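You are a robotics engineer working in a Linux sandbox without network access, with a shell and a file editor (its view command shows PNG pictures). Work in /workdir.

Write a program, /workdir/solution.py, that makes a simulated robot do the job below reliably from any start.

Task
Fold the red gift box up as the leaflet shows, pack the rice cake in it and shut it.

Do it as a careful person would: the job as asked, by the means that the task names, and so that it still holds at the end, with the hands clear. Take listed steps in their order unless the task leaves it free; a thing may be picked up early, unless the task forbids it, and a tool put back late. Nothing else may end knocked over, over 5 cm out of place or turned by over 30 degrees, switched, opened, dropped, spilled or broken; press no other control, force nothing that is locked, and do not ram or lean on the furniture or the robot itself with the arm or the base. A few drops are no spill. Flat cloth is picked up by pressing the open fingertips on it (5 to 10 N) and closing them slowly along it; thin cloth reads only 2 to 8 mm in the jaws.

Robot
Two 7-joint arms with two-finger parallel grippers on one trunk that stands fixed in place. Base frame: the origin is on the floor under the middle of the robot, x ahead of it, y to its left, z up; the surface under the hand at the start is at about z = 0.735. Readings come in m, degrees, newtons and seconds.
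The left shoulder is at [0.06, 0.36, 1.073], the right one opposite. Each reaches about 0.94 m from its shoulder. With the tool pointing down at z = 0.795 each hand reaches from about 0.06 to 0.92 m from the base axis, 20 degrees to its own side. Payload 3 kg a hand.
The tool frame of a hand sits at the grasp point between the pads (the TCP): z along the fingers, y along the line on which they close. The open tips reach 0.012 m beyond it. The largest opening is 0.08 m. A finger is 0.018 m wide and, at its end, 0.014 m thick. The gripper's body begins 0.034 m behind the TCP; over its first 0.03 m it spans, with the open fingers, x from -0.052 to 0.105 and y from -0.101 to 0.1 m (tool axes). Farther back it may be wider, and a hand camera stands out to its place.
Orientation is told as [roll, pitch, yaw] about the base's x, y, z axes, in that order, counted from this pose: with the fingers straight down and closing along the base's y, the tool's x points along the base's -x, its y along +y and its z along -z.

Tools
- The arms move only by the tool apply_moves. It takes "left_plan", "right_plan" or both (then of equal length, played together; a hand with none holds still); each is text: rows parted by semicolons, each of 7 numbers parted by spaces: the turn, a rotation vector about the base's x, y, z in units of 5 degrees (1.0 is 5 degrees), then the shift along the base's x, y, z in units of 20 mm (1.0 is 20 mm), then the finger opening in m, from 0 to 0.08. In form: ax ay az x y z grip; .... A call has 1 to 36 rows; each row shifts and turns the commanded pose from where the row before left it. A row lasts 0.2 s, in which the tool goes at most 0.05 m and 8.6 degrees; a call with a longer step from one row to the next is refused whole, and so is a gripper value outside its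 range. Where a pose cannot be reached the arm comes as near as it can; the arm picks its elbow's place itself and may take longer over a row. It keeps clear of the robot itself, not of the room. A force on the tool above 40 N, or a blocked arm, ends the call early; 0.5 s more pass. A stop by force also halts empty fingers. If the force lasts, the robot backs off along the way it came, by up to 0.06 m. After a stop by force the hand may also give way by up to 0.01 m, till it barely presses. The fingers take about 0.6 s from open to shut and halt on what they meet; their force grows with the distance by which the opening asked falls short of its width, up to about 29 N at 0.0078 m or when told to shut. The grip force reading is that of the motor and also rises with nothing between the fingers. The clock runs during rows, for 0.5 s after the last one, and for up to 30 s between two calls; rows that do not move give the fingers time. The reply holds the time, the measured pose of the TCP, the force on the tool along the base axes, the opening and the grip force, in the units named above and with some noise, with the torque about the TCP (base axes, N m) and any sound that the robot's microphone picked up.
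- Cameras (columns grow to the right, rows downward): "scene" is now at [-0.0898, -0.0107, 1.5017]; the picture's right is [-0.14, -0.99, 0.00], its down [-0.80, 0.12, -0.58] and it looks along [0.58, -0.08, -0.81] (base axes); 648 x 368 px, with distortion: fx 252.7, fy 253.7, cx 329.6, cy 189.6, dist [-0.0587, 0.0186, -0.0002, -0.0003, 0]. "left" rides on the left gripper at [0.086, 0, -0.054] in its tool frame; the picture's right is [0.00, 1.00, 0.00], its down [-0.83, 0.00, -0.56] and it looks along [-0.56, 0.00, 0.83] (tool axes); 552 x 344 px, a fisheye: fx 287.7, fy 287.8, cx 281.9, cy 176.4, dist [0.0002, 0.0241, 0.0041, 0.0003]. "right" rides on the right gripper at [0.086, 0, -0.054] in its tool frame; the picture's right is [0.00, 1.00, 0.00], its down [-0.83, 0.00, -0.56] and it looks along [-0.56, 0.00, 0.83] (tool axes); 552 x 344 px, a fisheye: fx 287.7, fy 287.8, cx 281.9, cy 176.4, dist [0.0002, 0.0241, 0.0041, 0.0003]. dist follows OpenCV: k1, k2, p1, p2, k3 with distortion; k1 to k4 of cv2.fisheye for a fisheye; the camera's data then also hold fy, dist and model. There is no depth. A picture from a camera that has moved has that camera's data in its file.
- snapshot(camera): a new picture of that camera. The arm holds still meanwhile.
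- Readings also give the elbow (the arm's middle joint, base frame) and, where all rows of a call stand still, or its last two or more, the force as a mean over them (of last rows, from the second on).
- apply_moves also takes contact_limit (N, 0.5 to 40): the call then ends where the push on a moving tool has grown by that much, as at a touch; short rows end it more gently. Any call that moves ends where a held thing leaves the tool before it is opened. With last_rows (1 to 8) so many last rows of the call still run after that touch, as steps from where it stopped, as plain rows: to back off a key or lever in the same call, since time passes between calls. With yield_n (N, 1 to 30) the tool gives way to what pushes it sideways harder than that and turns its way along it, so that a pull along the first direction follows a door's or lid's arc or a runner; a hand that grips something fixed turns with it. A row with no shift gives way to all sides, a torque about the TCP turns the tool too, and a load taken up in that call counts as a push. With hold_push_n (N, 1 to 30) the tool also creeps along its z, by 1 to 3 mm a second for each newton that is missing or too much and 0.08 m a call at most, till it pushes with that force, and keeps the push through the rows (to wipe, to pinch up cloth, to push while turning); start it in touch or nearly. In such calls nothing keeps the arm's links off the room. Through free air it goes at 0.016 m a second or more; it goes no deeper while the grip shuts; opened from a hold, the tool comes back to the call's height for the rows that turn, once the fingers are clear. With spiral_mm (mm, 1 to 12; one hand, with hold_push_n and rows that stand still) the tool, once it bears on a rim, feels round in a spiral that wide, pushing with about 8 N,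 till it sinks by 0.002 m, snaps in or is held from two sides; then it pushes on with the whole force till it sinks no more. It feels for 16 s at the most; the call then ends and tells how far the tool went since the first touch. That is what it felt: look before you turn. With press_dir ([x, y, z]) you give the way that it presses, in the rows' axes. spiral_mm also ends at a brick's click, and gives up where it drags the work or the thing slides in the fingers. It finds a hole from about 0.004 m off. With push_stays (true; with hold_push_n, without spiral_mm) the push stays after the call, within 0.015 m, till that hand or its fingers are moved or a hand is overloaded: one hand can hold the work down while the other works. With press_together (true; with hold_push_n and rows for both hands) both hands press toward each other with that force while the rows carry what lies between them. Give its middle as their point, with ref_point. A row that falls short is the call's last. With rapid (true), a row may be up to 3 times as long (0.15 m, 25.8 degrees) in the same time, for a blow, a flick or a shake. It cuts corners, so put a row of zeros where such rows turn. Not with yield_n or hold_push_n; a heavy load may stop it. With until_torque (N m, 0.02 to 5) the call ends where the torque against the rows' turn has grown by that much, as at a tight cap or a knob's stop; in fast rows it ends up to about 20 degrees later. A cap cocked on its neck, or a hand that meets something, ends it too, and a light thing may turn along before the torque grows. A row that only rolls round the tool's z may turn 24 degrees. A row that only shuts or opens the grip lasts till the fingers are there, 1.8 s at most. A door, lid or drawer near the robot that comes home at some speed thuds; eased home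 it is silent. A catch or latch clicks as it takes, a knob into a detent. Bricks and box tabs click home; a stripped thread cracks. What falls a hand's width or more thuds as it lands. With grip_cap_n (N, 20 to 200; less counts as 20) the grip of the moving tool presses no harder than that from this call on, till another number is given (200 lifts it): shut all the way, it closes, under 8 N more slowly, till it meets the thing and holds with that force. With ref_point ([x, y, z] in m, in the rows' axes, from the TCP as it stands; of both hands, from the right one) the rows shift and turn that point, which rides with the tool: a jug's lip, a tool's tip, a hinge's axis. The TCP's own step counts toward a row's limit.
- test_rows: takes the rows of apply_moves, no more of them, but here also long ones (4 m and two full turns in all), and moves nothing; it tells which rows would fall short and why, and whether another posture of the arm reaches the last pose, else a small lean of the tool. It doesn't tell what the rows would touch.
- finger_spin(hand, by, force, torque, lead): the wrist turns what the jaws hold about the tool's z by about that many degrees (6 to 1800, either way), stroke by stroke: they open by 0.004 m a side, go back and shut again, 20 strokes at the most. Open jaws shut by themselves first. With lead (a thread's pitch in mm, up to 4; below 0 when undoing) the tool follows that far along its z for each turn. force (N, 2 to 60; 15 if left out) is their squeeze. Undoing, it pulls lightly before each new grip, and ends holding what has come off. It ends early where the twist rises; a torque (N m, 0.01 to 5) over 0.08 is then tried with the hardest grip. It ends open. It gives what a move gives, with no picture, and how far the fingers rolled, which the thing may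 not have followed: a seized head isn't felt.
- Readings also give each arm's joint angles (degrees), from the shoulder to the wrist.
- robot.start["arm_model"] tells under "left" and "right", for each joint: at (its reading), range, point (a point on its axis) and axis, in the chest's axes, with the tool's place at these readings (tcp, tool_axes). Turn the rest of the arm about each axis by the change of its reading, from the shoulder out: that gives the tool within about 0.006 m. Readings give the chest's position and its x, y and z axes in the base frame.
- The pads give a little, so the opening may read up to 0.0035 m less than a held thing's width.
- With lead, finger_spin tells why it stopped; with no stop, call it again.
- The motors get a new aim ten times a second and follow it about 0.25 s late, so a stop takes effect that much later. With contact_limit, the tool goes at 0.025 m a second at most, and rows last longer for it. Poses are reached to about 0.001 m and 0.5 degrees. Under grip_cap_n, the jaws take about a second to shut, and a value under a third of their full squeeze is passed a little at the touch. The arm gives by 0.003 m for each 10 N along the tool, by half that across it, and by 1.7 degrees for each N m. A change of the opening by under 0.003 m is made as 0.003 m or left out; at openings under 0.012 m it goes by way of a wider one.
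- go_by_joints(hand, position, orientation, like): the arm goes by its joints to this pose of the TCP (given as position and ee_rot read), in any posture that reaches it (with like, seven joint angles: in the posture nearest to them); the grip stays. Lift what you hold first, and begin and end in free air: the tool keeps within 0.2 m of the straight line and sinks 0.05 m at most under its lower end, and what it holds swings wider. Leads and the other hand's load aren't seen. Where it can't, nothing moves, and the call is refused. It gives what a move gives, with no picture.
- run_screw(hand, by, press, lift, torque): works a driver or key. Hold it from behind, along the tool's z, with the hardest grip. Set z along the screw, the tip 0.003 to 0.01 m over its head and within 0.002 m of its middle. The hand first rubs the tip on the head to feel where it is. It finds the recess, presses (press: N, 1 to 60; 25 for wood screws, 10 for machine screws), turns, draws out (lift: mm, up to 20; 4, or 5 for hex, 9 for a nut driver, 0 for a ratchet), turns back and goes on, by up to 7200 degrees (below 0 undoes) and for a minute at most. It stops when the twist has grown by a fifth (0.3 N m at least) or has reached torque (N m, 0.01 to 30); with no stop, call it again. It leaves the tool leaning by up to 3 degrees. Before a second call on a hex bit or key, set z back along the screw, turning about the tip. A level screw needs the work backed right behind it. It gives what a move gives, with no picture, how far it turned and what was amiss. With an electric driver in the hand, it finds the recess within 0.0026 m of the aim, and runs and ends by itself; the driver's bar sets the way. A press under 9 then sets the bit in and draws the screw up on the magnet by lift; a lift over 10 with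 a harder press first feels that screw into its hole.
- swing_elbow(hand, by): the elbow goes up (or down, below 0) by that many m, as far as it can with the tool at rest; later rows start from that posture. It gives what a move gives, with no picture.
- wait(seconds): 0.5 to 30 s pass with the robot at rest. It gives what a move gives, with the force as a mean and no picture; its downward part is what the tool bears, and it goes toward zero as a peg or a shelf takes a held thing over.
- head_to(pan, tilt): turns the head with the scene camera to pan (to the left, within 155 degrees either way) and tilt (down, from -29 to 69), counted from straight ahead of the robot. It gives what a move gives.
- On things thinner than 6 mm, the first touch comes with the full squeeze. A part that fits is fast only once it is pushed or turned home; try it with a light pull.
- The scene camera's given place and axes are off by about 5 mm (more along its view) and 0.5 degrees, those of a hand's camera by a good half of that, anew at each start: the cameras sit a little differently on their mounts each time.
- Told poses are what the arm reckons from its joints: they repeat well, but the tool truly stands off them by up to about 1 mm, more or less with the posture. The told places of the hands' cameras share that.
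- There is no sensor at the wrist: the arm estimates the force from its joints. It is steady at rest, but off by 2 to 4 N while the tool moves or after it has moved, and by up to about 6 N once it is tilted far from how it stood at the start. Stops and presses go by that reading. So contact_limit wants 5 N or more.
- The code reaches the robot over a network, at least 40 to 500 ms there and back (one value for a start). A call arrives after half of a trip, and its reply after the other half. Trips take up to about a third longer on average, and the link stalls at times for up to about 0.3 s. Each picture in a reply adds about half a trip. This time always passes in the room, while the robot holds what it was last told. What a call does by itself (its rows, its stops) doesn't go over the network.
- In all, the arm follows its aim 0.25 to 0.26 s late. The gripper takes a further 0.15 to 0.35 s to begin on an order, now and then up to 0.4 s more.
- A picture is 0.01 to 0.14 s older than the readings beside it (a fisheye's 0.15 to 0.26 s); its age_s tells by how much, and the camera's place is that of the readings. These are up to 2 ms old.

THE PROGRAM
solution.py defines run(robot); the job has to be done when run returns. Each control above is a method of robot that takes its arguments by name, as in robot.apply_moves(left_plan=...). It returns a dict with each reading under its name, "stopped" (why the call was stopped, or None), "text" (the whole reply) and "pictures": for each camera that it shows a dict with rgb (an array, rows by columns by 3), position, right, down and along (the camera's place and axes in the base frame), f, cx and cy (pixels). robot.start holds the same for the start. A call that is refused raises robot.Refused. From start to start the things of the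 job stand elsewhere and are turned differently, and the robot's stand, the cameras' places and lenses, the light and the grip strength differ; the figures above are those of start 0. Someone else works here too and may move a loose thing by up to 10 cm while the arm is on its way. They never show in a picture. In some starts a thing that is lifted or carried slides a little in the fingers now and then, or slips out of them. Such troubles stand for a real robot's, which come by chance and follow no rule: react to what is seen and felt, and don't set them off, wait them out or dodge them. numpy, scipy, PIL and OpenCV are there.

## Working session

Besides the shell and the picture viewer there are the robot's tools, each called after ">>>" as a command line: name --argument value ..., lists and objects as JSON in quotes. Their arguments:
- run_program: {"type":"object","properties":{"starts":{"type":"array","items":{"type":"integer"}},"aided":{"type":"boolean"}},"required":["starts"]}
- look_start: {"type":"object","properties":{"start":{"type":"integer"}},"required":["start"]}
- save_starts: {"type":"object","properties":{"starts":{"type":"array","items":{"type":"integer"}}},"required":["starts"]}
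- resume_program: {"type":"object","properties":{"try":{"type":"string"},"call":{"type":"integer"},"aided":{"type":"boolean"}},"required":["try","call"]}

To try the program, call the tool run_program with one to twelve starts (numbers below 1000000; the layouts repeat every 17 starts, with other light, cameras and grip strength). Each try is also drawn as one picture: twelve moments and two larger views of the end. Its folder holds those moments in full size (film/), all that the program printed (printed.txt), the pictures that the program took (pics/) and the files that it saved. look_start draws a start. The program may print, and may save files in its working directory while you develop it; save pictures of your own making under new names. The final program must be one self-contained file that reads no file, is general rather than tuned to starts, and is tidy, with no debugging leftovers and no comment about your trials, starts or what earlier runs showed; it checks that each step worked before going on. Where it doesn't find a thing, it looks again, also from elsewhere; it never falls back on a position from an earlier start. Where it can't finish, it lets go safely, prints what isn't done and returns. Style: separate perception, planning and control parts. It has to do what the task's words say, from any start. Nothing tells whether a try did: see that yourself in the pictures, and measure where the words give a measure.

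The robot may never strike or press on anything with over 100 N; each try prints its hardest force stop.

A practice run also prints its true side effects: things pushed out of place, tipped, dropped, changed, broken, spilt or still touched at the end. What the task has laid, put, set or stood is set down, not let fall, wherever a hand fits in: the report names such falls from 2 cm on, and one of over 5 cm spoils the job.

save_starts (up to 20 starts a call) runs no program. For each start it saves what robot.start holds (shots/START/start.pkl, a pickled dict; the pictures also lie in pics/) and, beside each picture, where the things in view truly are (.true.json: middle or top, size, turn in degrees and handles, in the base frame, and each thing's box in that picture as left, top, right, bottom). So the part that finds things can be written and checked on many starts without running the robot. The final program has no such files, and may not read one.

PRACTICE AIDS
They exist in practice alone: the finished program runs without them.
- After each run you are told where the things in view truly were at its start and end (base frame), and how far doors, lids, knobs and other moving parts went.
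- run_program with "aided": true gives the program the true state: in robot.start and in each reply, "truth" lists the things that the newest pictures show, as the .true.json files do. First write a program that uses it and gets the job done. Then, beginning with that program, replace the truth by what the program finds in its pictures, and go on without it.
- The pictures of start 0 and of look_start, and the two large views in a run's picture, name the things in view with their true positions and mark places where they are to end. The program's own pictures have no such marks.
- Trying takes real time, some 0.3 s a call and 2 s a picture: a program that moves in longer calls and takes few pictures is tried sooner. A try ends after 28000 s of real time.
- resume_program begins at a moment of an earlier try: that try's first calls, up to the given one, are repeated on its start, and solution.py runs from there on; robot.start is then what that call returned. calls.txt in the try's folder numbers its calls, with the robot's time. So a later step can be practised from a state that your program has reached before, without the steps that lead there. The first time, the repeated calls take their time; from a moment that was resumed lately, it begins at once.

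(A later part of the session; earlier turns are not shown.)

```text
truly, at the start (base frame, m): red gift box middle [0.617, -0.108, 0.745], turned -43.0 degrees; rice cake middle [0.569, 0.121, 0.765], turned 51.0 degrees; red gift box inside top [0.62, -0.105, 0.747], turned -43.0 degrees; red gift box left lid wing middle [0.641, 0.076, 0.745], turned to 0.0 degrees (shut 90.0, open 0.0); red gift box left back ear middle [0.584, 0.025, 0.745], turned to 0.0 degrees (shut 90.0, open 0.0); gift box leaflet middle [0.866, 0.158, 0.877], turned -43.0 degrees; red gift box left inner wall middle [0.476, 0.024, 0.745], turned to -0.0 degrees (shut 90.0, open 0.0); red gift box left wall top middle [0.5, 0.002, 0.745], turned to -0.0 degrees (shut 90.0, open 0.0); red gift box tuck flap middle [0.768, 0.054, 0.745], turned to -0.0 degrees (shut 90.0, open 0.0); red gift box left outer wall middle [0.524, -0.02, 0.745], turned to 0.0 degrees (shut 90.0, open 0.0); gift box work board middle [0.744, 0.027, 0.739], turned -43.0 degrees; red gift box lid middle [0.72, 0.002, 0.745], turned to -0.0 degrees (shut 90.0, open 0.0); red gift box right front ear middle [0.65, -0.241, 0.745], turned to -0.0 degrees (shut 90.0, open 0.0); red gift box front wall middle [0.565, -0.163, 0.745], turned to 0.0 degrees (shut 90.0, open 0.0); red gift box back wall middle [0.669, -0.052, 0.745], turned to -0.0 degrees (shut 90.0, open 0.0); red gift box right outer wall middle [0.71, -0.195, 0.745], turned to 0.0 degrees (shut 90.0, open 0.0)
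truly, at the end (base frame, m): red gift box right wall top middle [0.544, -0.14, 0.805], turned to 82.8 degrees (shut 90.0, open 0.0); red gift box left wall top middle [0.549, 0.05, 0.805], turned to 85.1 degrees (shut 90.0, open 0.0); red gift box right outer wall middle [0.544, -0.144, 0.775], turned to 89.6 degrees (shut 90.0, open 0.0); red gift box left outer wall middle [0.549, 0.053, 0.775], turned to 89.5 degrees (shut 90.0, open 0.0); red gift box right inner wall middle [0.544, -0.137, 0.777], turned to 96.5 degrees (shut 90.0, open 0.0); red gift box left inner wall middle [0.549, 0.046, 0.776], turned to 94.2 degrees (shut 90.0, open 0.0); red gift box lid middle [0.548, -0.045, 0.803], turned to 91.5 degrees (shut 90.0, open 0.0); red gift box front wall middle [0.5, -0.044, 0.775], turned to 89.5 degrees (shut 90.0, open 0.0); gift box work board middle [0.744, 0.027, 0.739], turned -43.0 degrees; gift box leaflet middle [0.866, 0.157, 0.877], turned -43.0 degrees
truly, parts that move: red gift box left lid wing turns from 90 (shut) to 0 (open) degrees: 0 at the start, 0 to 114.5 on the way, 88.9 at the end; red gift box left back ear turns from 90 (shut) to 0 (open) degrees: 0 at the start, -0.1 to 91.6 on the way, 89.4 at the end; red gift box left inner wall turns from 90 (shut) to 0 (open) degrees: -0 at the start, -0 to 109.5 on the way, 94.2 at the end; red gift box left wall top turns from 90 (shut) to 0 (open) degrees: -0 at the start, -0 to 98 on the way, 85.1 at the end; red gift box tuck flap turns from 90 (shut) to 0 (open) degrees: -0 at the start, -1.5 to 130.8 on the way, 88 at the end; red gift box left outer wall turns from 90 (shut) to 0 (open) degrees: 0 at the start, 0 to 90.5 on the way, 89.5 at the end; red gift box lid turns from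 90 (shut) to 0 (open) degrees: -0 at the start, -51.4 to 91.5 on the way, 91.5 at the end; red gift box right front ear turns from 90 (shut) to 0 (open) degrees: -0 at the start, -0 to 90 on the way, 89.4 at the end
The box is folded, packed and shut.

start 637: the program ran to its end; ended at 32 s after 38 calls; force stops 0; side effects: none; picture: runs/092_start637/film.png
truly, at the start (base frame, m): red gift box middle [0.432, -0.186, 0.745], turned -93.0 degrees; rice cake middle [0.484, 0.213, 0.756], turned 18.0 degrees; red gift box inside top [0.436, -0.186, 0.747], turned -93.0 degrees; red gift box right lid wing middle [0.575, -0.303, 0.745], turned to 0.0 degrees (shut 90.0, open 0.0); red gift box right back ear middle [0.499, -0.305, 0.745], turned to 0.0 degrees (shut 90.0, open 0.0); red gift box right inner wall middle [0.42, -0.378, 0.745], turned to -0.0 degrees (shut 90.0, open 0.0); red gift box right wall top middle [0.422, -0.346, 0.745], turned to -0.0 degrees (shut 90.0, open 0.0); red gift box right outer wall middle [0.424, -0.314, 0.745], turned to 0.0 degrees (shut 90.0, open 0.0); red gift box lid middle [0.582, -0.195, 0.745], turned to -0.0 degrees (shut 90.0, open 0.0); gift box work board middle [0.617, -0.197, 0.739], turned -93.0 degrees; red gift box back wall middle [0.508, -0.19, 0.745], turned to -0.0 degrees (shut 90.0, open 0.0); red gift box tuck flap middle [0.653, -0.199, 0.745], turned to -0.0 degrees (shut 90.0, open 0.0); gift box leaflet middle [0.795, -0.208, 0.877], turned -93.0 degrees; red gift box right front ear middle [0.351, -0.296, 0.745], turned to -0.0 degrees (shut 90.0, open 0.0); red gift box left inner wall middle [0.444, 0.007, 0.745], turned to -0.0 degrees (shut 90.0, open 0.0); red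 gift box left wall top middle [0.442, -0.025, 0.745], turned to -0.0 degrees (shut 90.0, open 0.0)
truly, at the end (base frame, m): red gift box middle [0.432, -0.186, 0.745], turned -93.0 degrees; rice cake middle [0.484, 0.213, 0.756], turned 18.0 degrees; red gift box inside top [0.436, -0.186, 0.747], turned -93.0 degrees; red gift box right wall top middle [0.422, -0.346, 0.745], turned to -0.0 degrees (shut 90.0, open 0.0); red gift box right inner wall middle [0.42, -0.378, 0.745], turned to -0.0 degrees (shut 90.0, open 0.0); red gift box left inner wall middle [0.444, 0.007, 0.745], turned to -0.0 degrees (shut 90.0, open 0.0); red gift box left wall top middle [0.442, -0.025, 0.745], turned to -0.0 degrees (shut 90.0, open 0.0); red gift box right outer wall middle [0.424, -0.314, 0.745], turned to 0.0 degrees (shut 90.0, open 0.0); red gift box left back ear middle [0.513, -0.076, 0.745], turned to 0.0 degrees (shut 90.0, open 0.0); red gift box right back ear middle [0.499, -0.305, 0.745], turned to 0.0 degrees (shut 90.0, open 0.0); red gift box left outer wall middle [0.44, -0.058, 0.745], turned to 0.0 degrees (shut 90.0, open 0.0); red gift box left lid wing middle [0.588, -0.087, 0.745], turned to 0.0 degrees (shut 90.0, open 0.0); red gift box right lid wing middle [0.575, -0.303, 0.745], turned to 0.0 degrees (shut 90.0, open 0.0); red gift box right front ear middle [0.351, -0.296, 0.745], turned to -0.0 degrees (shut 90.0, open 0.0); red gift box left front ear middle [0.365, -0.067, 0.745], turned to -0.0 degrees (shut 90.0, open 0.0); red gift box back wall middle [0.508, -0.19, 0.745], turned to -0.0 degrees (shut 90.0, open 0.0)
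truly, parts that move: red gift box right lid wing turns from 90 (shut) to 0 (open) degrees: 0 at the start, 0 to 0 on the way, 0 at the end; red gift box right back ear turns from 90 (shut) to 0 (open) degrees: 0 at the start, 0 to 0 on the way, 0 at the end; red gift box right inner wall turns from 90 (shut) to 0 (open) degrees: -0 at the start, -0 to -0 on the way, -0 at the end; red gift box right wall top turns from 90 (shut) to 0 (open) degrees: -0 at the start, -0 to -0 on the way, -0 at the end; red gift box right outer wall turns from 90 (shut) to 0 (open) degrees: 0 at the start, 0 to 0 on the way, 0 at the end; red gift box lid turns from 90 (shut) to 0 (open) degrees: -0 at the start, -0 to -0 on the way, -0 at the end; red gift box back wall turns from 90 (shut) to 0 (open) degrees: -0 at the start, -0 to -0 on the way, -0 at the end; red gift box tuck flap turns from 90 (shut) to 0 (open) degrees: -0 at the start, -0 to -0 on the way, -0 at the end
Trying to find the flat box: it has not worked yet.
Trying to find the flat box: it has not worked yet.
Trying to find the flat box: it has not worked yet.
Stopped: could not find the flat box. Not done: finding the things, front and back wall, ears, outer walls, inner walls, opening the lid, packing the rice cake, lid wings and tuck flap, shutting the lid.

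start 639: the program ran to its end; ended at 457 s after 248 calls; force stops 0; side effects: none; picture: runs/092_start639/film.png
truly, at the start (base frame, m): red gift box middle [0.385, -0.126, 0.745], turned -89.0 degrees; rice cake middle [0.511, 0.109, 0.765], turned -166.0 degrees; red gift box inside top [0.389, -0.126, 0.747], turned -89.0 degrees; red gift box right lid wing middle [0.538, -0.23, 0.745], turned to 0.0 degrees (shut 90.0, open 0.0); red gift box right back ear middle [0.462, -0.239, 0.745], turned to 0.0 degrees (shut 90.0, open 0.0); red gift box right inner wall middle [0.39, -0.319, 0.745], turned to -0.0 degrees (shut 90.0, open 0.0); red gift box right wall top middle [0.389, -0.287, 0.745], turned to -0.0 degrees (shut 90.0, open 0.0); gift box leaflet middle [0.748, -0.117, 0.877], turned -89.0 degrees; red gift box right outer wall middle [0.388, -0.254, 0.745], turned to 0.0 degrees (shut 90.0, open 0.0); red gift box lid middle [0.535, -0.122, 0.745], turned to -0.0 degrees (shut 90.0, open 0.0); red gift box tuck flap middle [0.606, -0.12, 0.745], turned to -0.0 degrees (shut 90.0, open 0.0); gift box work board middle [0.57, -0.121, 0.739], turned -89.0 degrees; red gift box back wall middle [0.461, -0.124, 0.745], turned to -0.0 degrees (shut 90.0, open 0.0); red gift box left lid wing middle [0.532, -0.014, 0.745], turned to 0.0 degrees (shut 90.0, open 0.0); red gift box right front ear middle [0.313, -0.243, 0.745], turned to -0.0 degrees (shut 90.0, open 0.0); red gift box left back ear middle [0.456, -0.009, 0.745], turned to 0.0 degrees (shut 90.0, open 0.0)
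truly, at the end (base frame, m): red gift box right wall top middle [0.45, -0.297, 0.805], turned to 83.1 degrees (shut 90.0, open 0.0); red gift box left wall top middle [0.455, -0.106, 0.805], turned to 81.9 degrees (shut 90.0, open 0.0); red gift box right outer wall middle [0.449, -0.3, 0.775], turned to 89.6 degrees (shut 90.0, open 0.0); red gift box left outer wall middle [0.455, -0.103, 0.775], turned to 89.6 degrees (shut 90.0, open 0.0); red gift box right inner wall middle [0.45, -0.293, 0.777], turned to 96.2 degrees (shut 90.0, open 0.0); red gift box left inner wall middle [0.455, -0.11, 0.777], turned to 97.3 degrees (shut 90.0, open 0.0); red gift box lid middle [0.453, -0.202, 0.803], turned to 91.5 degrees (shut 90.0, open 0.0); gift box work board middle [0.57, -0.121, 0.739], turned -88.0 degrees; red gift box front wall middle [0.405, -0.2, 0.775], turned to 89.5 degrees (shut 90.0, open 0.0); gift box leaflet middle [0.749, -0.117, 0.877], turned -88.0 degrees
truly, parts that move: red gift box right lid wing turns from 90 (shut) to 0 (open) degrees: 0 at the start, -0.3 to 109.4 on the way, 88.9 at the end; red gift box right back ear turns from 90 (shut) to 0 (open) degrees: 0 at the start, -0.2 to 89.9 on the way, 89.4 at the end; red gift box right inner wall turns from 90 (shut) to 0 (open) degrees: -0 at the start, -0 to 110.6 on the way, 96.2 at the end; red gift box right wall top turns from 90 (shut) to 0 (open) degrees: -0 at the start, -0 to 92.1 on the way, 83.1 at the end; red gift box right outer wall turns from 90 (shut) to 0 (open) degrees: 0 at the start, 0 to 90.4 on the way, 89.6 at the end; red gift box lid turns from 90 (shut) to 0 (open) degrees: -0 at the start, -51.6 to 91.5 on the way, 91.5 at the end; red gift box tuck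 flap turns from 90 (shut) to 0 (open) degrees: -0 at the start, -1.5 to 122 on the way, 88 at the end; red gift box back wall turns from 90 (shut) to 0 (open) degrees: -0 at the start, -0 to 98 on the way, 89.6 at the end
The box is folded, packed and shut.

start 642: the program ran to its end; ended at 576 s after 258 calls; force stops 0; side effects: none; picture: runs/092_start642/film.png
truly, at the start (base frame, m): red gift box middle [0.42, -0.109, 0.745], turned -89.0 degrees; rice cake middle [0.524, 0.124, 0.765], turned -92.0 degrees; red gift box inside top [0.424, -0.109, 0.747], turned -89.0 degrees; red gift box right back ear middle [0.497, -0.222, 0.745], turned to 0.0 degrees (shut 90.0, open 0.0); red gift box right wall top middle [0.424, -0.27, 0.745], turned to -0.0 degrees (shut 90.0, open 0.0); red gift box right outer wall middle [0.423, -0.237, 0.745], turned to 0.0 degrees (shut 90.0, open 0.0); red gift box right inner wall middle [0.425, -0.302, 0.745], turned to -0.0 degrees (shut 90.0, open 0.0); red gift box right lid wing middle [0.572, -0.214, 0.745], turned to 0.0 degrees (shut 90.0, open 0.0); red gift box right front ear middle [0.348, -0.226, 0.745], turned to -0.0 degrees (shut 90.0, open 0.0); red gift box back wall middle [0.496, -0.107, 0.745], turned to -0.0 degrees (shut 90.0, open 0.0); red gift box left inner wall middle [0.415, 0.083, 0.745], turned to -0.0 degrees (shut 90.0, open 0.0); red gift box lid middle [0.57, -0.106, 0.745], turned to -0.0 degrees (shut 90.0, open 0.0); red gift box left wall top middle [0.416, 0.051, 0.745], turned to -0.0 degrees (shut 90.0, open 0.0); red gift box left back ear middle [0.491, 0.008, 0.745], turned to 0.0 degrees (shut 90.0, open 0.0); red gift box left outer wall middle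 [0.417, 0.019, 0.745], turned to 0.0 degrees (shut 90.0, open 0.0); gift box work board middle [0.605, -0.105, 0.739], turned -89.0 degrees
truly, at the end (base frame, m): red gift box right wall top middle [0.472, -0.271, 0.805], turned to 84.9 degrees (shut 90.0, open 0.0); red gift box left wall top middle [0.488, -0.081, 0.805], turned to 82.0 degrees (shut 90.0, open 0.0); red gift box right outer wall middle [0.472, -0.274, 0.775], turned to 89.5 degrees (shut 90.0, open 0.0); red gift box left outer wall middle [0.488, -0.078, 0.775], turned to 89.6 degrees (shut 90.0, open 0.0); red gift box right inner wall middle [0.472, -0.267, 0.776], turned to 94.4 degrees (shut 90.0, open 0.0); red gift box left lid wing middle [0.489, -0.089, 0.781], turned to 89.0 degrees (shut 90.0, open 0.0); red gift box left inner wall middle [0.488, -0.085, 0.777], turned to 97.3 degrees (shut 90.0, open 0.0); red gift box lid middle [0.481, -0.176, 0.803], turned to 91.5 degrees (shut 90.0, open 0.0); gift box work board middle [0.605, -0.105, 0.739], turned -89.0 degrees; red gift box front wall middle [0.433, -0.172, 0.775], turned to 89.5 degrees (shut 90.0, open 0.0); gift box leaflet middle [0.784, -0.1, 0.877], turned -89.0 degrees
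truly, parts that move: red gift box right back ear turns from 90 (shut) to 0 (open) degrees: 0 at the start, -0.2 to 90 on the way, 89.4 at the end; red gift box right wall top turns from 90 (shut) to 0 (open) degrees: -0 at the start, -0 to 92.3 on the way, 84.9 at the end; red gift box right outer wall turns from 90 (shut) to 0 (open) degrees: 0 at the start, 0 to 90.4 on the way, 89.5 at the end; red gift box right inner wall turns from 90 (shut) to 0 (open) degrees: -0 at the start, -0 to 109.9 on the way, 94.4 at the end; red gift box right lid wing turns from 90 (shut) to 0 (open) degrees: 0 at the start, -0.5 to 114.5 on the way, 88.9 at the end; red gift box right front ear turns from 90 (shut) to 0 (open) degrees: -0 at the start, -0 to 90 on the way, 89.4 at the end; red gift box back wall turns from 90 (shut) to 0 (open) degrees: -0 at the start, -0 to 98.8 on the way, 90.8 at the end; red gift box left inner wall turns from 90 (shut) to 0 (open) degrees: -0 at the start, -0 to 109.1 on the way, 97.3 at the end
The box is folded, packed and shut.

start 644: the program ran to its end; ended at 477 s after 260 calls; force stops 0; side effects: none; picture: runs/092_start644/film.png
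truly, at the start (base frame, m): red gift box middle [0.364, -0.133, 0.745], turned -88.0 degrees; rice cake middle [0.507, 0.112, 0.765], turned 130.0 degrees; red gift box inside top [0.368, -0.132, 0.747], turned -88.0 degrees; red gift box right lid wing middle [0.517, -0.236, 0.745], turned to 0.0 degrees (shut 90.0, open 0.0); red gift box right back ear middle [0.442, -0.245, 0.745], turned to 0.0 degrees (shut 90.0, open 0.0); gift box leaflet middle [0.727, -0.121, 0.877], turned -88.0 degrees; red gift box tuck flap middle [0.585, -0.126, 0.745], turned to -0.0 degrees (shut 90.0, open 0.0); red gift box lid middle [0.514, -0.128, 0.745], turned to -0.0 degrees (shut 90.0, open 0.0); gift box work board middle [0.549, -0.127, 0.739], turned -88.0 degrees; red gift box right wall top middle [0.369, -0.293, 0.745], turned to -0.0 degrees (shut 90.0, open 0.0); red gift box right inner wall middle [0.37, -0.325, 0.745], turned to -0.0 degrees (shut 90.0, open 0.0); red gift box right outer wall middle [0.368, -0.261, 0.745], turned to 0.0 degrees (shut 90.0, open 0.0); red gift box back wall middle [0.44, -0.13, 0.745], turned to -0.0 degrees (shut 90.0, open 0.0); red gift box left lid wing middle [0.51, -0.02, 0.745], turned to 0.0 degrees (shut 90.0, open 0.0); red gift box left inner wall middle [0.358, 0.06, 0.745], turned to -0.0 degrees (shut 90.0, open 0.0); red gift box left back ear middle [0.434, -0.015, 0.745], turned to 0.0 degrees (shut 90.0, open 0.0)
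truly, at the end (base frame, m): red gift box right wall top middle [0.452, -0.306, 0.805], turned to 85.1 degrees (shut 90.0, open 0.0); red gift box left wall top middle [0.455, -0.116, 0.804], turned to 88.9 degrees (shut 90.0, open 0.0); red gift box right outer wall middle [0.452, -0.309, 0.775], turned to 89.5 degrees (shut 90.0, open 0.0); red gift box left outer wall middle [0.455, -0.112, 0.775], turned to 89.5 degrees (shut 90.0, open 0.0); red gift box right inner wall middle [0.452, -0.302, 0.776], turned to 94.2 degrees (shut 90.0, open 0.0); red gift box left inner wall middle [0.455, -0.119, 0.776], turned to 90.4 degrees (shut 90.0, open 0.0); gift box work board middle [0.549, -0.127, 0.739], turned -88.0 degrees; red gift box lid middle [0.454, -0.211, 0.802], turned to 91.5 degrees (shut 90.0, open 0.0); red gift box front wall middle [0.407, -0.21, 0.775], turned to 89.4 degrees (shut 90.0, open 0.0); gift box leaflet middle [0.728, -0.121, 0.877], turned -88.0 degrees
truly, parts that move: red gift box right lid wing turns from 90 (shut) to 0 (open) degrees: 0 at the start, -0.8 to 112 on the way, 88.9 at the end; red gift box right back ear turns from 90 (shut) to 0 (open) degrees: 0 at the start, -0.2 to 90 on the way, 89.4 at the end; red gift box tuck flap turns from 90 (shut) to 0 (open) degrees: -0 at the start, -0 to 126.8 on the way, 88.1 at the end; red gift box lid turns from 90 (shut) to 0 (open) degrees: -0 at the start, -51.9 to 91.5 on the way, 91.5 at the end; red gift box right wall top turns from 90 (shut) to 0 (open) degrees: -0 at the start, -0 to 92.3 on the way, 85.1 at the end; red gift box right inner wall turns from 90 (shut) to 0 (open) degrees: -0 at the start, -0.4 to 110.3 on the way, 94.2 at the end; red gift box right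 outer wall turns from 90 (shut) to 0 (open) degrees: 0 at the start, 0 to 90.4 on the way, 89.5 at the end; red gift box back wall turns from 90 (shut) to 0 (open) degrees: -0 at the start, -0 to 97.7 on the way, 91 at the end
Trying to fold the right double wall: it has not worked yet.
The box is folded, packed and shut.

start 645: the program ran to its end; ended at 493 s after 251 calls; force stops 0; side effects: none; picture: runs/092_start645/film.png
truly, at the start (base frame, m): red gift box middle [0.476, -0.072, 0.745], turned -87.0 degrees; rice cake middle [0.621, 0.244, 0.761], turned -33.0 degrees; red gift box inside top [0.48, -0.071, 0.747], turned -87.0 degrees; red gift box left inner wall middle [0.467, 0.121, 0.745], turned to -0.0 degrees (shut 90.0, open 0.0); red gift box right lid wing middle [0.631, -0.173, 0.745], turned to 0.0 degrees (shut 90.0, open 0.0); red gift box left lid wing middle [0.621, 0.044, 0.745], turned to 0.0 degrees (shut 90.0, open 0.0); red gift box left wall top middle [0.469, 0.089, 0.745], turned to -0.0 degrees (shut 90.0, open 0.0); red gift box right back ear middle [0.556, -0.183, 0.745], turned to 0.0 degrees (shut 90.0, open 0.0); red gift box left back ear middle [0.545, 0.047, 0.745], turned to 0.0 degrees (shut 90.0, open 0.0); red gift box right inner wall middle [0.485, -0.264, 0.745], turned to -0.0 degrees (shut 90.0, open 0.0); red gift box right wall top middle [0.484, -0.232, 0.745], turned to -0.0 degrees (shut 90.0, open 0.0); red gift box right outer wall middle [0.482, -0.199, 0.745], turned to -0.0 degrees (shut 90.0, open 0.0); red gift box left outer wall middle [0.47, 0.056, 0.745], turned to -0.0 degrees (shut 90.0, open 0.0); red gift box lid middle [0.626, -0.064, 0.745], turned to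 -0.0 degrees (shut 90.0, open 0.0); gift box leaflet middle [0.839, -0.054, 0.877], turned -87.0 degrees; red gift box back wall middle [0.552, -0.068, 0.745], turned to -0.0 degrees (shut 90.0, open 0.0)
truly, at the end (base frame, m): red gift box left wall top middle [0.472, -0.062, 0.805], turned to 86.1 degrees (shut 90.0, open 0.0); red gift box right wall top middle [0.466, -0.252, 0.805], turned to 84.7 degrees (shut 90.0, open 0.0); red gift box left outer wall middle [0.472, -0.058, 0.775], turned to 89.5 degrees (shut 90.0, open 0.0); red gift box right outer wall middle [0.465, -0.255, 0.775], turned to 89.5 degrees (shut 90.0, open 0.0); red gift box left inner wall middle [0.472, -0.066, 0.776], turned to 93.2 degrees (shut 90.0, open 0.0); red gift box right inner wall middle [0.466, -0.248, 0.776], turned to 94.5 degrees (shut 90.0, open 0.0); red gift box lid middle [0.469, -0.157, 0.802], turned to 91.5 degrees (shut 90.0, open 0.0); red gift box front wall middle [0.422, -0.155, 0.775], turned to 89.5 degrees (shut 90.0, open 0.0); gift box work board middle [0.661, -0.063, 0.739], turned -87.0 degrees; gift box leaflet middle [0.84, -0.054, 0.877], turned -87.0 degrees
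truly, parts that move: red gift box left inner wall turns from 90 (shut) to 0 (open) degrees: -0 at the start, -0 to 110.8 on the way, 93.2 at the end; red gift box right lid wing turns from 90 (shut) to 0 (open) degrees: 0 at the start, -0.5 to 103.1 on the way, 89 at the end; red gift box left lid wing turns from 90 (shut) to 0 (open) degrees: 0 at the start, 0 to 117.9 on the way, 89 at the end; red gift box left wall top turns from 90 (shut) to 0 (open) degrees: -0 at the start, -0.3 to 97.9 on the way, 86.1 at the end; red gift box right back ear turns from 90 (shut) to 0 (open) degrees: 0 at the start, -0.1 to 89.8 on the way, 89.4 at the end; red gift box left back ear turns from 90 (shut) to 0 (open) degrees: 0 at the start, 0 to 90.7 on the way, 89.4 at the end; red gift box right inner wall turns from 90 (shut) to 0 (open) degrees: -0 at the start, -0 to 110.7 on the way, 94.5 at the end; red gift box right wall top turns from 90 (shut) to 0 (open) degrees: -0 at the start, -0 to 92.2 on the way, 84.7 at the end
The box is folded, packed and shut.
```

```bash
cd /workdir; ls runs | tail -15; cat runs/092_start633/out.txt | tail -80
```

```text
091_start621
091_start623
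091_start626
092_start629
092_start630
092_start631
092_start632
092_start633
092_start634
092_start636
092_start637
092_start639
092_start642
092_start644
092_start645
    look 109 1.0s guess[-1. -1.  0.] got[-0.  0.  0.]  
110 swing_lid~ t=230 d[-4. -0.] y-0 t1 | B=81 Lid=4 | l[ 2. -4.  0.] g43.8/0 r[-1. -2. -2.] g2.8/32 
    look 113 0.7s guess[-1.  0.  0.] got[-1.  0.  0.]  
115 bar_side~ t=243 d[16.  0.] y-2 t0 | F=84 B=89 Lid=-2 lfe=90 lbe=90 lo=90 lt=90 rbe=80 ro=26 | l[-0.  7. 15.] g0.0/24 r[ 1. -4. -1.] g3.0/32 
116 let_go_lid~ t=245 d[16. -1.] y-2 t0 | rbe=77 | l[ 1.  4. 14.] g0.0/24 r[-2. -1.  0.] g39.8/0 
117 park t=250 d[16. -1.] y-2 t0 | B=83 | l[ 1.  4. 16.] g0.0/24 r[-0.  0.  1.] g39.8/0 
    look 120 2.8s guess[-1.  1.  2.] got[-1. -1.  0.]  
122 roll_side t=265 d[ 2. -0.] y-0 t0 | rfe=89 rbe=89 ro=88 rt=92 ri=51 | l[ 2. -2. 15.] g0.0/24 r[-0. -0.  2.] g48.6/1 
123 seat_side t=266 d[ 1. -1.] y-0 t0 | ri=71 | l[ 3. -3. 14.] g0.0/23 r[ 1.  9. -0.] g24.6/4 
124 squeeze_side t=268 d[ 2. -2.] y-0 t0 | rt=70 ri=110 | l[ 2. -1. 15.] g0.0/24 r[-1. -3.  5.] g9.2/9 
125 press_side+squeeze_side t=271 d[ 2. -1.] y-0 t0 | F=87 B=88 rt=90 ri=91 | l[ 2. -1. 14.] g0.0/24 r[-3. -5. 22.] g9.6/9 heard: click
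126 squeeze_side t=274 d[ 2. -0.] y-0 t0 |  | l[ 2. -1. 14.] g0.0/24 r[ 0. -0.  1.] g9.4/32 
127 leave_side t=278 d[ 2. -0.] y-0 t0 |  | l[ 2. -1. 13.] g0.0/24 r[ 0. -0.  2.] g40.4/0 
    look 130 0.6s guess[-2.  0.  0.] got[-1. -1.  1.]  
131 take_lid~ t=288 d[1. 1.] y-1 t0 |  | l[ 1. -2. 14.] g0.0/24 r[-2. -2.  2.] g2.8/32 
132 lift_bar~ t=290 d[-1.  1.] y0 t0 | lfe=83 lbe=84 lo=47 lt=54 | l[ 3. -4.  1.] g0.0/24 r[-2. -1.  1.] g2.8/32 
133 set_gap~ t=292 d[-0.  1.] y0 t0 |  | l[ 2. -4. -0.] g0.0/24 r[-1. -2.  1.] g29.8/0 
    look 136 0.9s guess[ 0. -1. -0.] got[-1. -1. -0.]  
137 retake_lid~ t=296 d[-1. -0.] y0 t0 |  | l[ 2. -4. -0.] g0.0/24 r[-2. -2.  0.] g2.8/32 
138 roll_side~ t=305 d[-0.  1.] y-1 t0 | lfe=89 lbe=89 lo=88 lt=96 li=45 | l[-0. -1.  1.] g48.0/0 r[-1. -1.  2.] g2.8/32 
139 seat_side~ t=306 d[-1.  3.] y-1 t0 | li=63 | l[ 2. -4.  1.] g24.8/2 r[-4.  1.  2.] g2.8/32 
140 squeeze_side~ t=308 d[1. 0.] y-1 t0 | lt=73 li=107 | l[-2. -2.  4.] g9.4/7 r[-0. -3.  1.] g2.8/32 
141 press_side+squeeze_side~ t=310 d[1. 0.] y0 t0 | lt=83 li=98 | l[-0. -1. 13.] g9.6/9 r[-0. -4.  1.] g2.8/32 heard: click
142 squeeze_side~ t=313 d[1. 0.] y0 t0 |  | l[ 1. -1.  0.] g9.4/32 r[-1. -3.  2.] g2.8/32 
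143 let_go_lid~ t=315 d[-0. -1.] y0 t0 |  | l[ 1. -4. -1.] g9.4/32 r[-2. -0.  1.] g39.8/0 
144 leave_side~ t=320 d[ 1. -1.] y0 t0 | li=96 | l[-0. -2. -0.] g40.4/0 r[-3. -2. -0.] g39.8/0 
    look 147 0.4s guess[-1.  1. -0.] got[-1. -0. -1.]  
148 clamp_side t=329 d[ 1. -1.] y-0 t0 |  | l[ 2. -3.  1.] g40.4/0 r[-0.  0.  2.] g9.6/32 
150 fold_wing~ t=338 d[1. 0.] y-0 t0 | B=90 lw=74 | l[ 1. -1.  1.] g60.4/0 r[-0. -0.  0.] g9.6/32 HOP
    look 153 1.4s guess[-1. -0.  0.] got[ 1. -0.  0.]  
155 push_lid_back~ t=354 d[-1.  0.] y-0 t0 | F=90 Lid=-52 | l[ 1. -1.  0.] g40.0/0 r[-0.  0.  1.] g9.6/32 
    look 158 1.1s guess[ 1. -0.  0.] got[ 1.  0. -0.]  
159 leave_side t=361 d[-1. -0.] y0 t0 |  | l[ 1. -2.  0.] g40.0/0 r[-1.  0.  1.] g40.4/0 
    look 162 0.5s guess[ 1.  0. -0.] got[ 0. -1. -0.]  
163 over_cake t=367 d[-0.  1.] y0 t0 |  | l[ 2. -1. -1.] g72.0/0 r[-2. -1.  2.] g40.4/0 
    cake 166 [482. 184. 757.] t96 err [-0. -2.  0.  0.] 
167 over_cake_ends t=372 d[-0.  1.] y0 t0 |  | l[-1. -2.  0.] g80.0/0 r[-2.  0.  1.] g40.4/0 
168  t=377 d[-0.  1.] y0 t0 |  | l[ 1. -2.  0.] g80.0/0 r[-0.  2.  1.] g80.0/0 
    follow 171 [482. 184. 757.] t96 err [-2. -2.  1. -1.] 
173 take_cake_ends+carry_cake+carry_cake+bring_cake+carry_cake+release_cake+lay_cake t=382 d[-0.  1.] y0 t0 |  | l[ 2. -1. -0.] g80.0/0 r[-0.  0.  1.] g80.0/0 HOP
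174 beside_cake_ends t=385 d[-0.  1.] y0 t0 |  | l[ 2. -2.  2.] g80.0/0 r[0. 0. 2.] g80.0/0 
    follow 177 [482. 184. 757.] t96 err [-2. -2.  0. -2.] 
178 take_cake_ends t=390 d[-0.  1.] y0 t0 |  cake[-60. 318.  13.] y-0 t96 | l[ 6. -2. -2.] g79.2/0 r[-7.  2.  1.] g79.2/0 
180 carry_cake+carry_cake+bring_cake t=400 d[-0.  1.] y0 t0 |  cake[-117.  -75.   97.] y82 t111 | l[2. 2. 1.] g79.6/0 r[ 1. -1. -0.] g79.6/0 
    held score 9007 [-2. -1.  2.]
    held 183 [ 446. -212.  841.] t111 err [-2. -2.  1. -1.] 
184 carry_cake+release_cake+lay_cake t=408 d[-0.  1.] y0 t0 |  cake[-99. -77.  25.] y82 t96 | l[-0. -1.  1.] g80.0/0 r[ 0.  2. -0.] g80.0/0 
185 clear_off t=411 d[-0.  1.] y0 t0 |  | l[ 2. -1.  1.] g80.0/0 r[-0.  1.  1.] g76.0/0 
186 park t=413 d[-0.  1.] y0 t0 |  | l[ 2. -1.  1.] g80.0/0 r[-0.  0.  0.] g40.0/0 
187 park~ t=416 d[-0.  1.] y0 t0 |  | l[ 3. -3.  1.] g40.0/0 r[-2. -2.  1.] g40.0/0 
    look 190 0.5s guess[ 0. -1. -0.] got[ 0. -1. -0.]  
    inside True [ 8.  1. 25.] 
194 take_lid~ t=428 d[-0.  1.] y0 t0 |  | l[ 0. -2.  1.] g40.0/0 r[-3. -3.  1.] g2.8/32 
195 set_lid~ t=431 d[3. 2.] y-1 t1 | Lid=-6 cake[-96. -76.  26.] y82 t97 | l[-0. -3.  0.] g40.0/0 r[-2. -1. -1.] g2.8/32 
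    look 198 1.0s guess[-3. -2.  1.] got[-1. -2.  0.]  
199 fold_tuck t=440 d[-0.  1.] y-0 t1 | T=66 cake[-96. -77.  26.] y82 t97 | l[ 1. -1. -1.] g76.0/0 r[-1. -2. -1.] g2.8/33 
    look 202 0.8s guess[ 0. -1.  0.] got[1. 1. 0.]  
204 take_side_wall t=450 d[-1.  0.] y-0 t1 |  cake[-96. -76.  26.] y82 t97 | l[ 2. -3. -0.] g9.6/32 r[-2. -2. -1.] g2.8/32 HOP
205 let_go_lid~ t=452 d[-1.  0.] y-0 t0 | Lid=-11 cake[-96. -76.  25.] y82 t96 | l[-0. -2.  1.] g9.6/32 r[-3. -1.  1.] g39.8/0 
    look 208 0.9s guess[ 1. -0.  0.] got[ 0. -0. -0.]  
211 fold_wing t=467 d[-0.  0.] y1 t0 | Lid=-18 rw=70 | l[ 2. -3. -0.] g9.6/32 r[-3. -1.  0.] g59.8/0 HOP
    look 214 1.3s guess[ 0. -0. -1.] got[ 0.  0. -1.]  
215 park t=472 d[-0. -0.] y1 t0 |  | l[ 2. -3. -0.] g9.6/32 r[-2.  1.  2.] g39.8/0 
216 leave_side~ t=476 d[-0. -0.] y1 t0 |  | l[ 2. -0. -0.] g39.6/0 r[-1. -1.  2.] g39.8/0 
    look 219 1.1s guess[ 0.  0. -1.] got[ 0. -1. -1.]  
221 take_wings+wings_in+crease_lid t=491 d[-9. 11.] y2 t0 | Lid=23 lw=83 rw=82 cake[-102.  -66.   25.] y83 t96 | l[ 2. -3. -2.] g34.6/0 r[-2. -1.  1.] g34.8/0 
    look 224 1.3s guess[  5. -11.  -2.] got[ 1.  0. -1.]  
225 hold_wall_top~ t=500 d[1. 2.] y1 t0 | Lid=28 T=70 lt=92 li=88 rw=85 rt=95 ri=85 cake[-101.  -64.   25.] y83 t96 | l[ 1. -2.  1.] g34.6/0 r[-8. -0. 28.] g39.8/0 
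    look 228 0.5s guess[ 2. -2. -1.] got[-0.  1. -0.] rt-14 ri+12 
231 take_ridge+lower_lid+tuck_in+press_lid~ t=521 d[48. -5.] y-10 t0 | Lid=68 T=-5 lw=88 rw=89 ro=90 cake[-70. -74.  25.] y76 t96 | l[ 1. -3.  0.] g31.4/1 r[ 5. -5. 14.] g40.8/3 STOP stopped in row 17 (left hand): the held thing left the tool; the commanded pose is now the measured one
232 park t=523 d[49. -6.] y-10 t0 |  | l[-1. -1.  3.] g31.2/0 r[-1.  0.  2.] g39.8/0 
233 park~ t=525 d[47. -5.] y-11 t0 | Lid=54 T=-0 cake[-72. -74.  25.] y75 t96 | l[ 1. -2. -1.] g40.2/0 r[-2. -1.  1.] g39.8/0 
    look 236 0.7s guess[-47.  -4.  11.] got[-0. -1. -1.] Lid+36 T+85 
    down True
240 press_lid_home~ t=536 d[11. -2.] y-3 t0 | Lid=61 T=3 cake[-63. -79.  25.] y70 t96 | l[ 1. -2. -0.] g0.0/23 r[-2. -1.  0.] g39.8/0 
241 park t=538 d[11. -2.] y-3 t0 |  | l[ 0. -2. -1.] g0.0/22 r[ 1. -1.  0.] g39.8/0 
242 park~ t=540 d[11. -2.] y-3 t0 | Lid=54 | l[ 0. -2. -0.] g40.0/0 r[-1. -2.  1.] g39.8/0 
    look 245 1.2s guess[-11.   2.   3.] got[ 0. -1. -1.] Lid+39 T+81 
    down True
The box is folded, packed and shut.
```

```bash
cd /workdir; ls runs/092_start637 runs/092_start637/pics | head -60; cat runs/092_start637/out.txt | tail -40; cat runs/092_start637/printed.txt | tail
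```

```text
runs/092_start637:
calls.txt
film
film.png
log.jsonl
out.txt
pics
printed.txt
solution.py
state.jsonl

runs/092_start637/pics:
000_left.json
000_left.png
000_right.json
000_right.png
000_scene.json
000_scene.png
004_scene.json
004_scene.png
005_left.json
005_left.png
006_right.json
006_right.png
008_scene.json
008_scene.png
009_left.json
009_left.png
010_right.json
010_right.png
012_scene.json
012_scene.png
013_left.json
013_left.png
014_right.json
014_right.png
015_scene.json
015_scene.png
016_left.json
016_left.png
017_right.json
017_right.png
019_scene.json
019_scene.png
020_left.json
020_left.png
021_right.json
021_right.png
023_scene.json
023_scene.png
024_left.json
024_left.png
025_right.json
025_right.png
026_scene.json
026_scene.png
027_left.json
027_left.png
028_right.json
028_right.png
6 survey t=9 d[ 3. -6.] y2 t0 |  | l[-0.  1.  0.] g76.0/0 r[-1. -1. -1.] g76.0/0 
10 survey t=12 d[ 3. -6.] y2 t0 |  | l[1. 2. 2.] g76.0/0 r[-0. -1.  1.] g76.0/0 
    calibrate 13 None [0. 0. 0. 0. 0. 0.] [0. 0. 0. 0. 0. 0.] [0. 0. 0. 0. 0. 0.]
Trying to find the flat box: it has not worked yet.
17 survey t=16 d[ 3. -6.] y2 t0 |  | l[-1.  1. -0.] g76.0/0 r[-1. -3.  0.] g76.0/0 
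21 survey t=20 d[ 3. -6.] y2 t0 |  | l[-0.  0.  1.] g76.0/0 r[-1. -1.  2.] g76.0/0 
    calibrate 24 None [0. 0. 0. 0. 0. 0.] [0. 0. 0. 0. 0. 0.] [0. 0. 0. 0. 0. 0.]
Trying to find the flat box: it has not worked yet.
28 survey t=24 d[ 3. -6.] y2 t0 |  | l[1. 1. 0.] g76.0/0 r[-2. -2.  0.] g76.0/0 
32 survey t=28 d[ 3. -6.] y2 t0 |  | l[ 1. -0.  1.] g76.0/0 r[-1.  1.  2.] g76.0/0 
    calibrate 35 None [0. 0. 0. 0. 0. 0.] [0. 0. 0. 0. 0. 0.] [0. 0. 0. 0. 0. 0.]
Trying to find the flat box: it has not worked yet.
Stopped: could not find the flat box. Not done: finding the things, front and back wall, ears, outer walls, inner walls, opening the lid, packing the rice cake, lid wings and tuck flap, shutting the lid.
36  t=29 d[ 3. -6.] y2 t0 |  | l[-0. -0.  1.] g76.0/0 r[-1.  1.  2.] g76.0/0 
37 draw_back t=31 d[ 3. -6.] y2 t0 |  | l[1. 1. 0.] g76.0/0 r[-1.  0. -1.] g76.0/0 
38 draw_back t=32 d[ 3. -6.] y2 t0 |  | l[1. 1. 1.] g76.0/0 r[-1. -2. -1.] g76.0/0 
Trying to find the flat box: it has not worked yet.
Trying to find the flat box: it has not worked yet.
Trying to find the flat box: it has not worked yet.
Stopped: could not find the flat box. Not done: finding the things, front and back wall, ears, outer walls, inner walls, opening the lid, packing the rice cake, lid wings and tuck flap, shutting the lid.
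```

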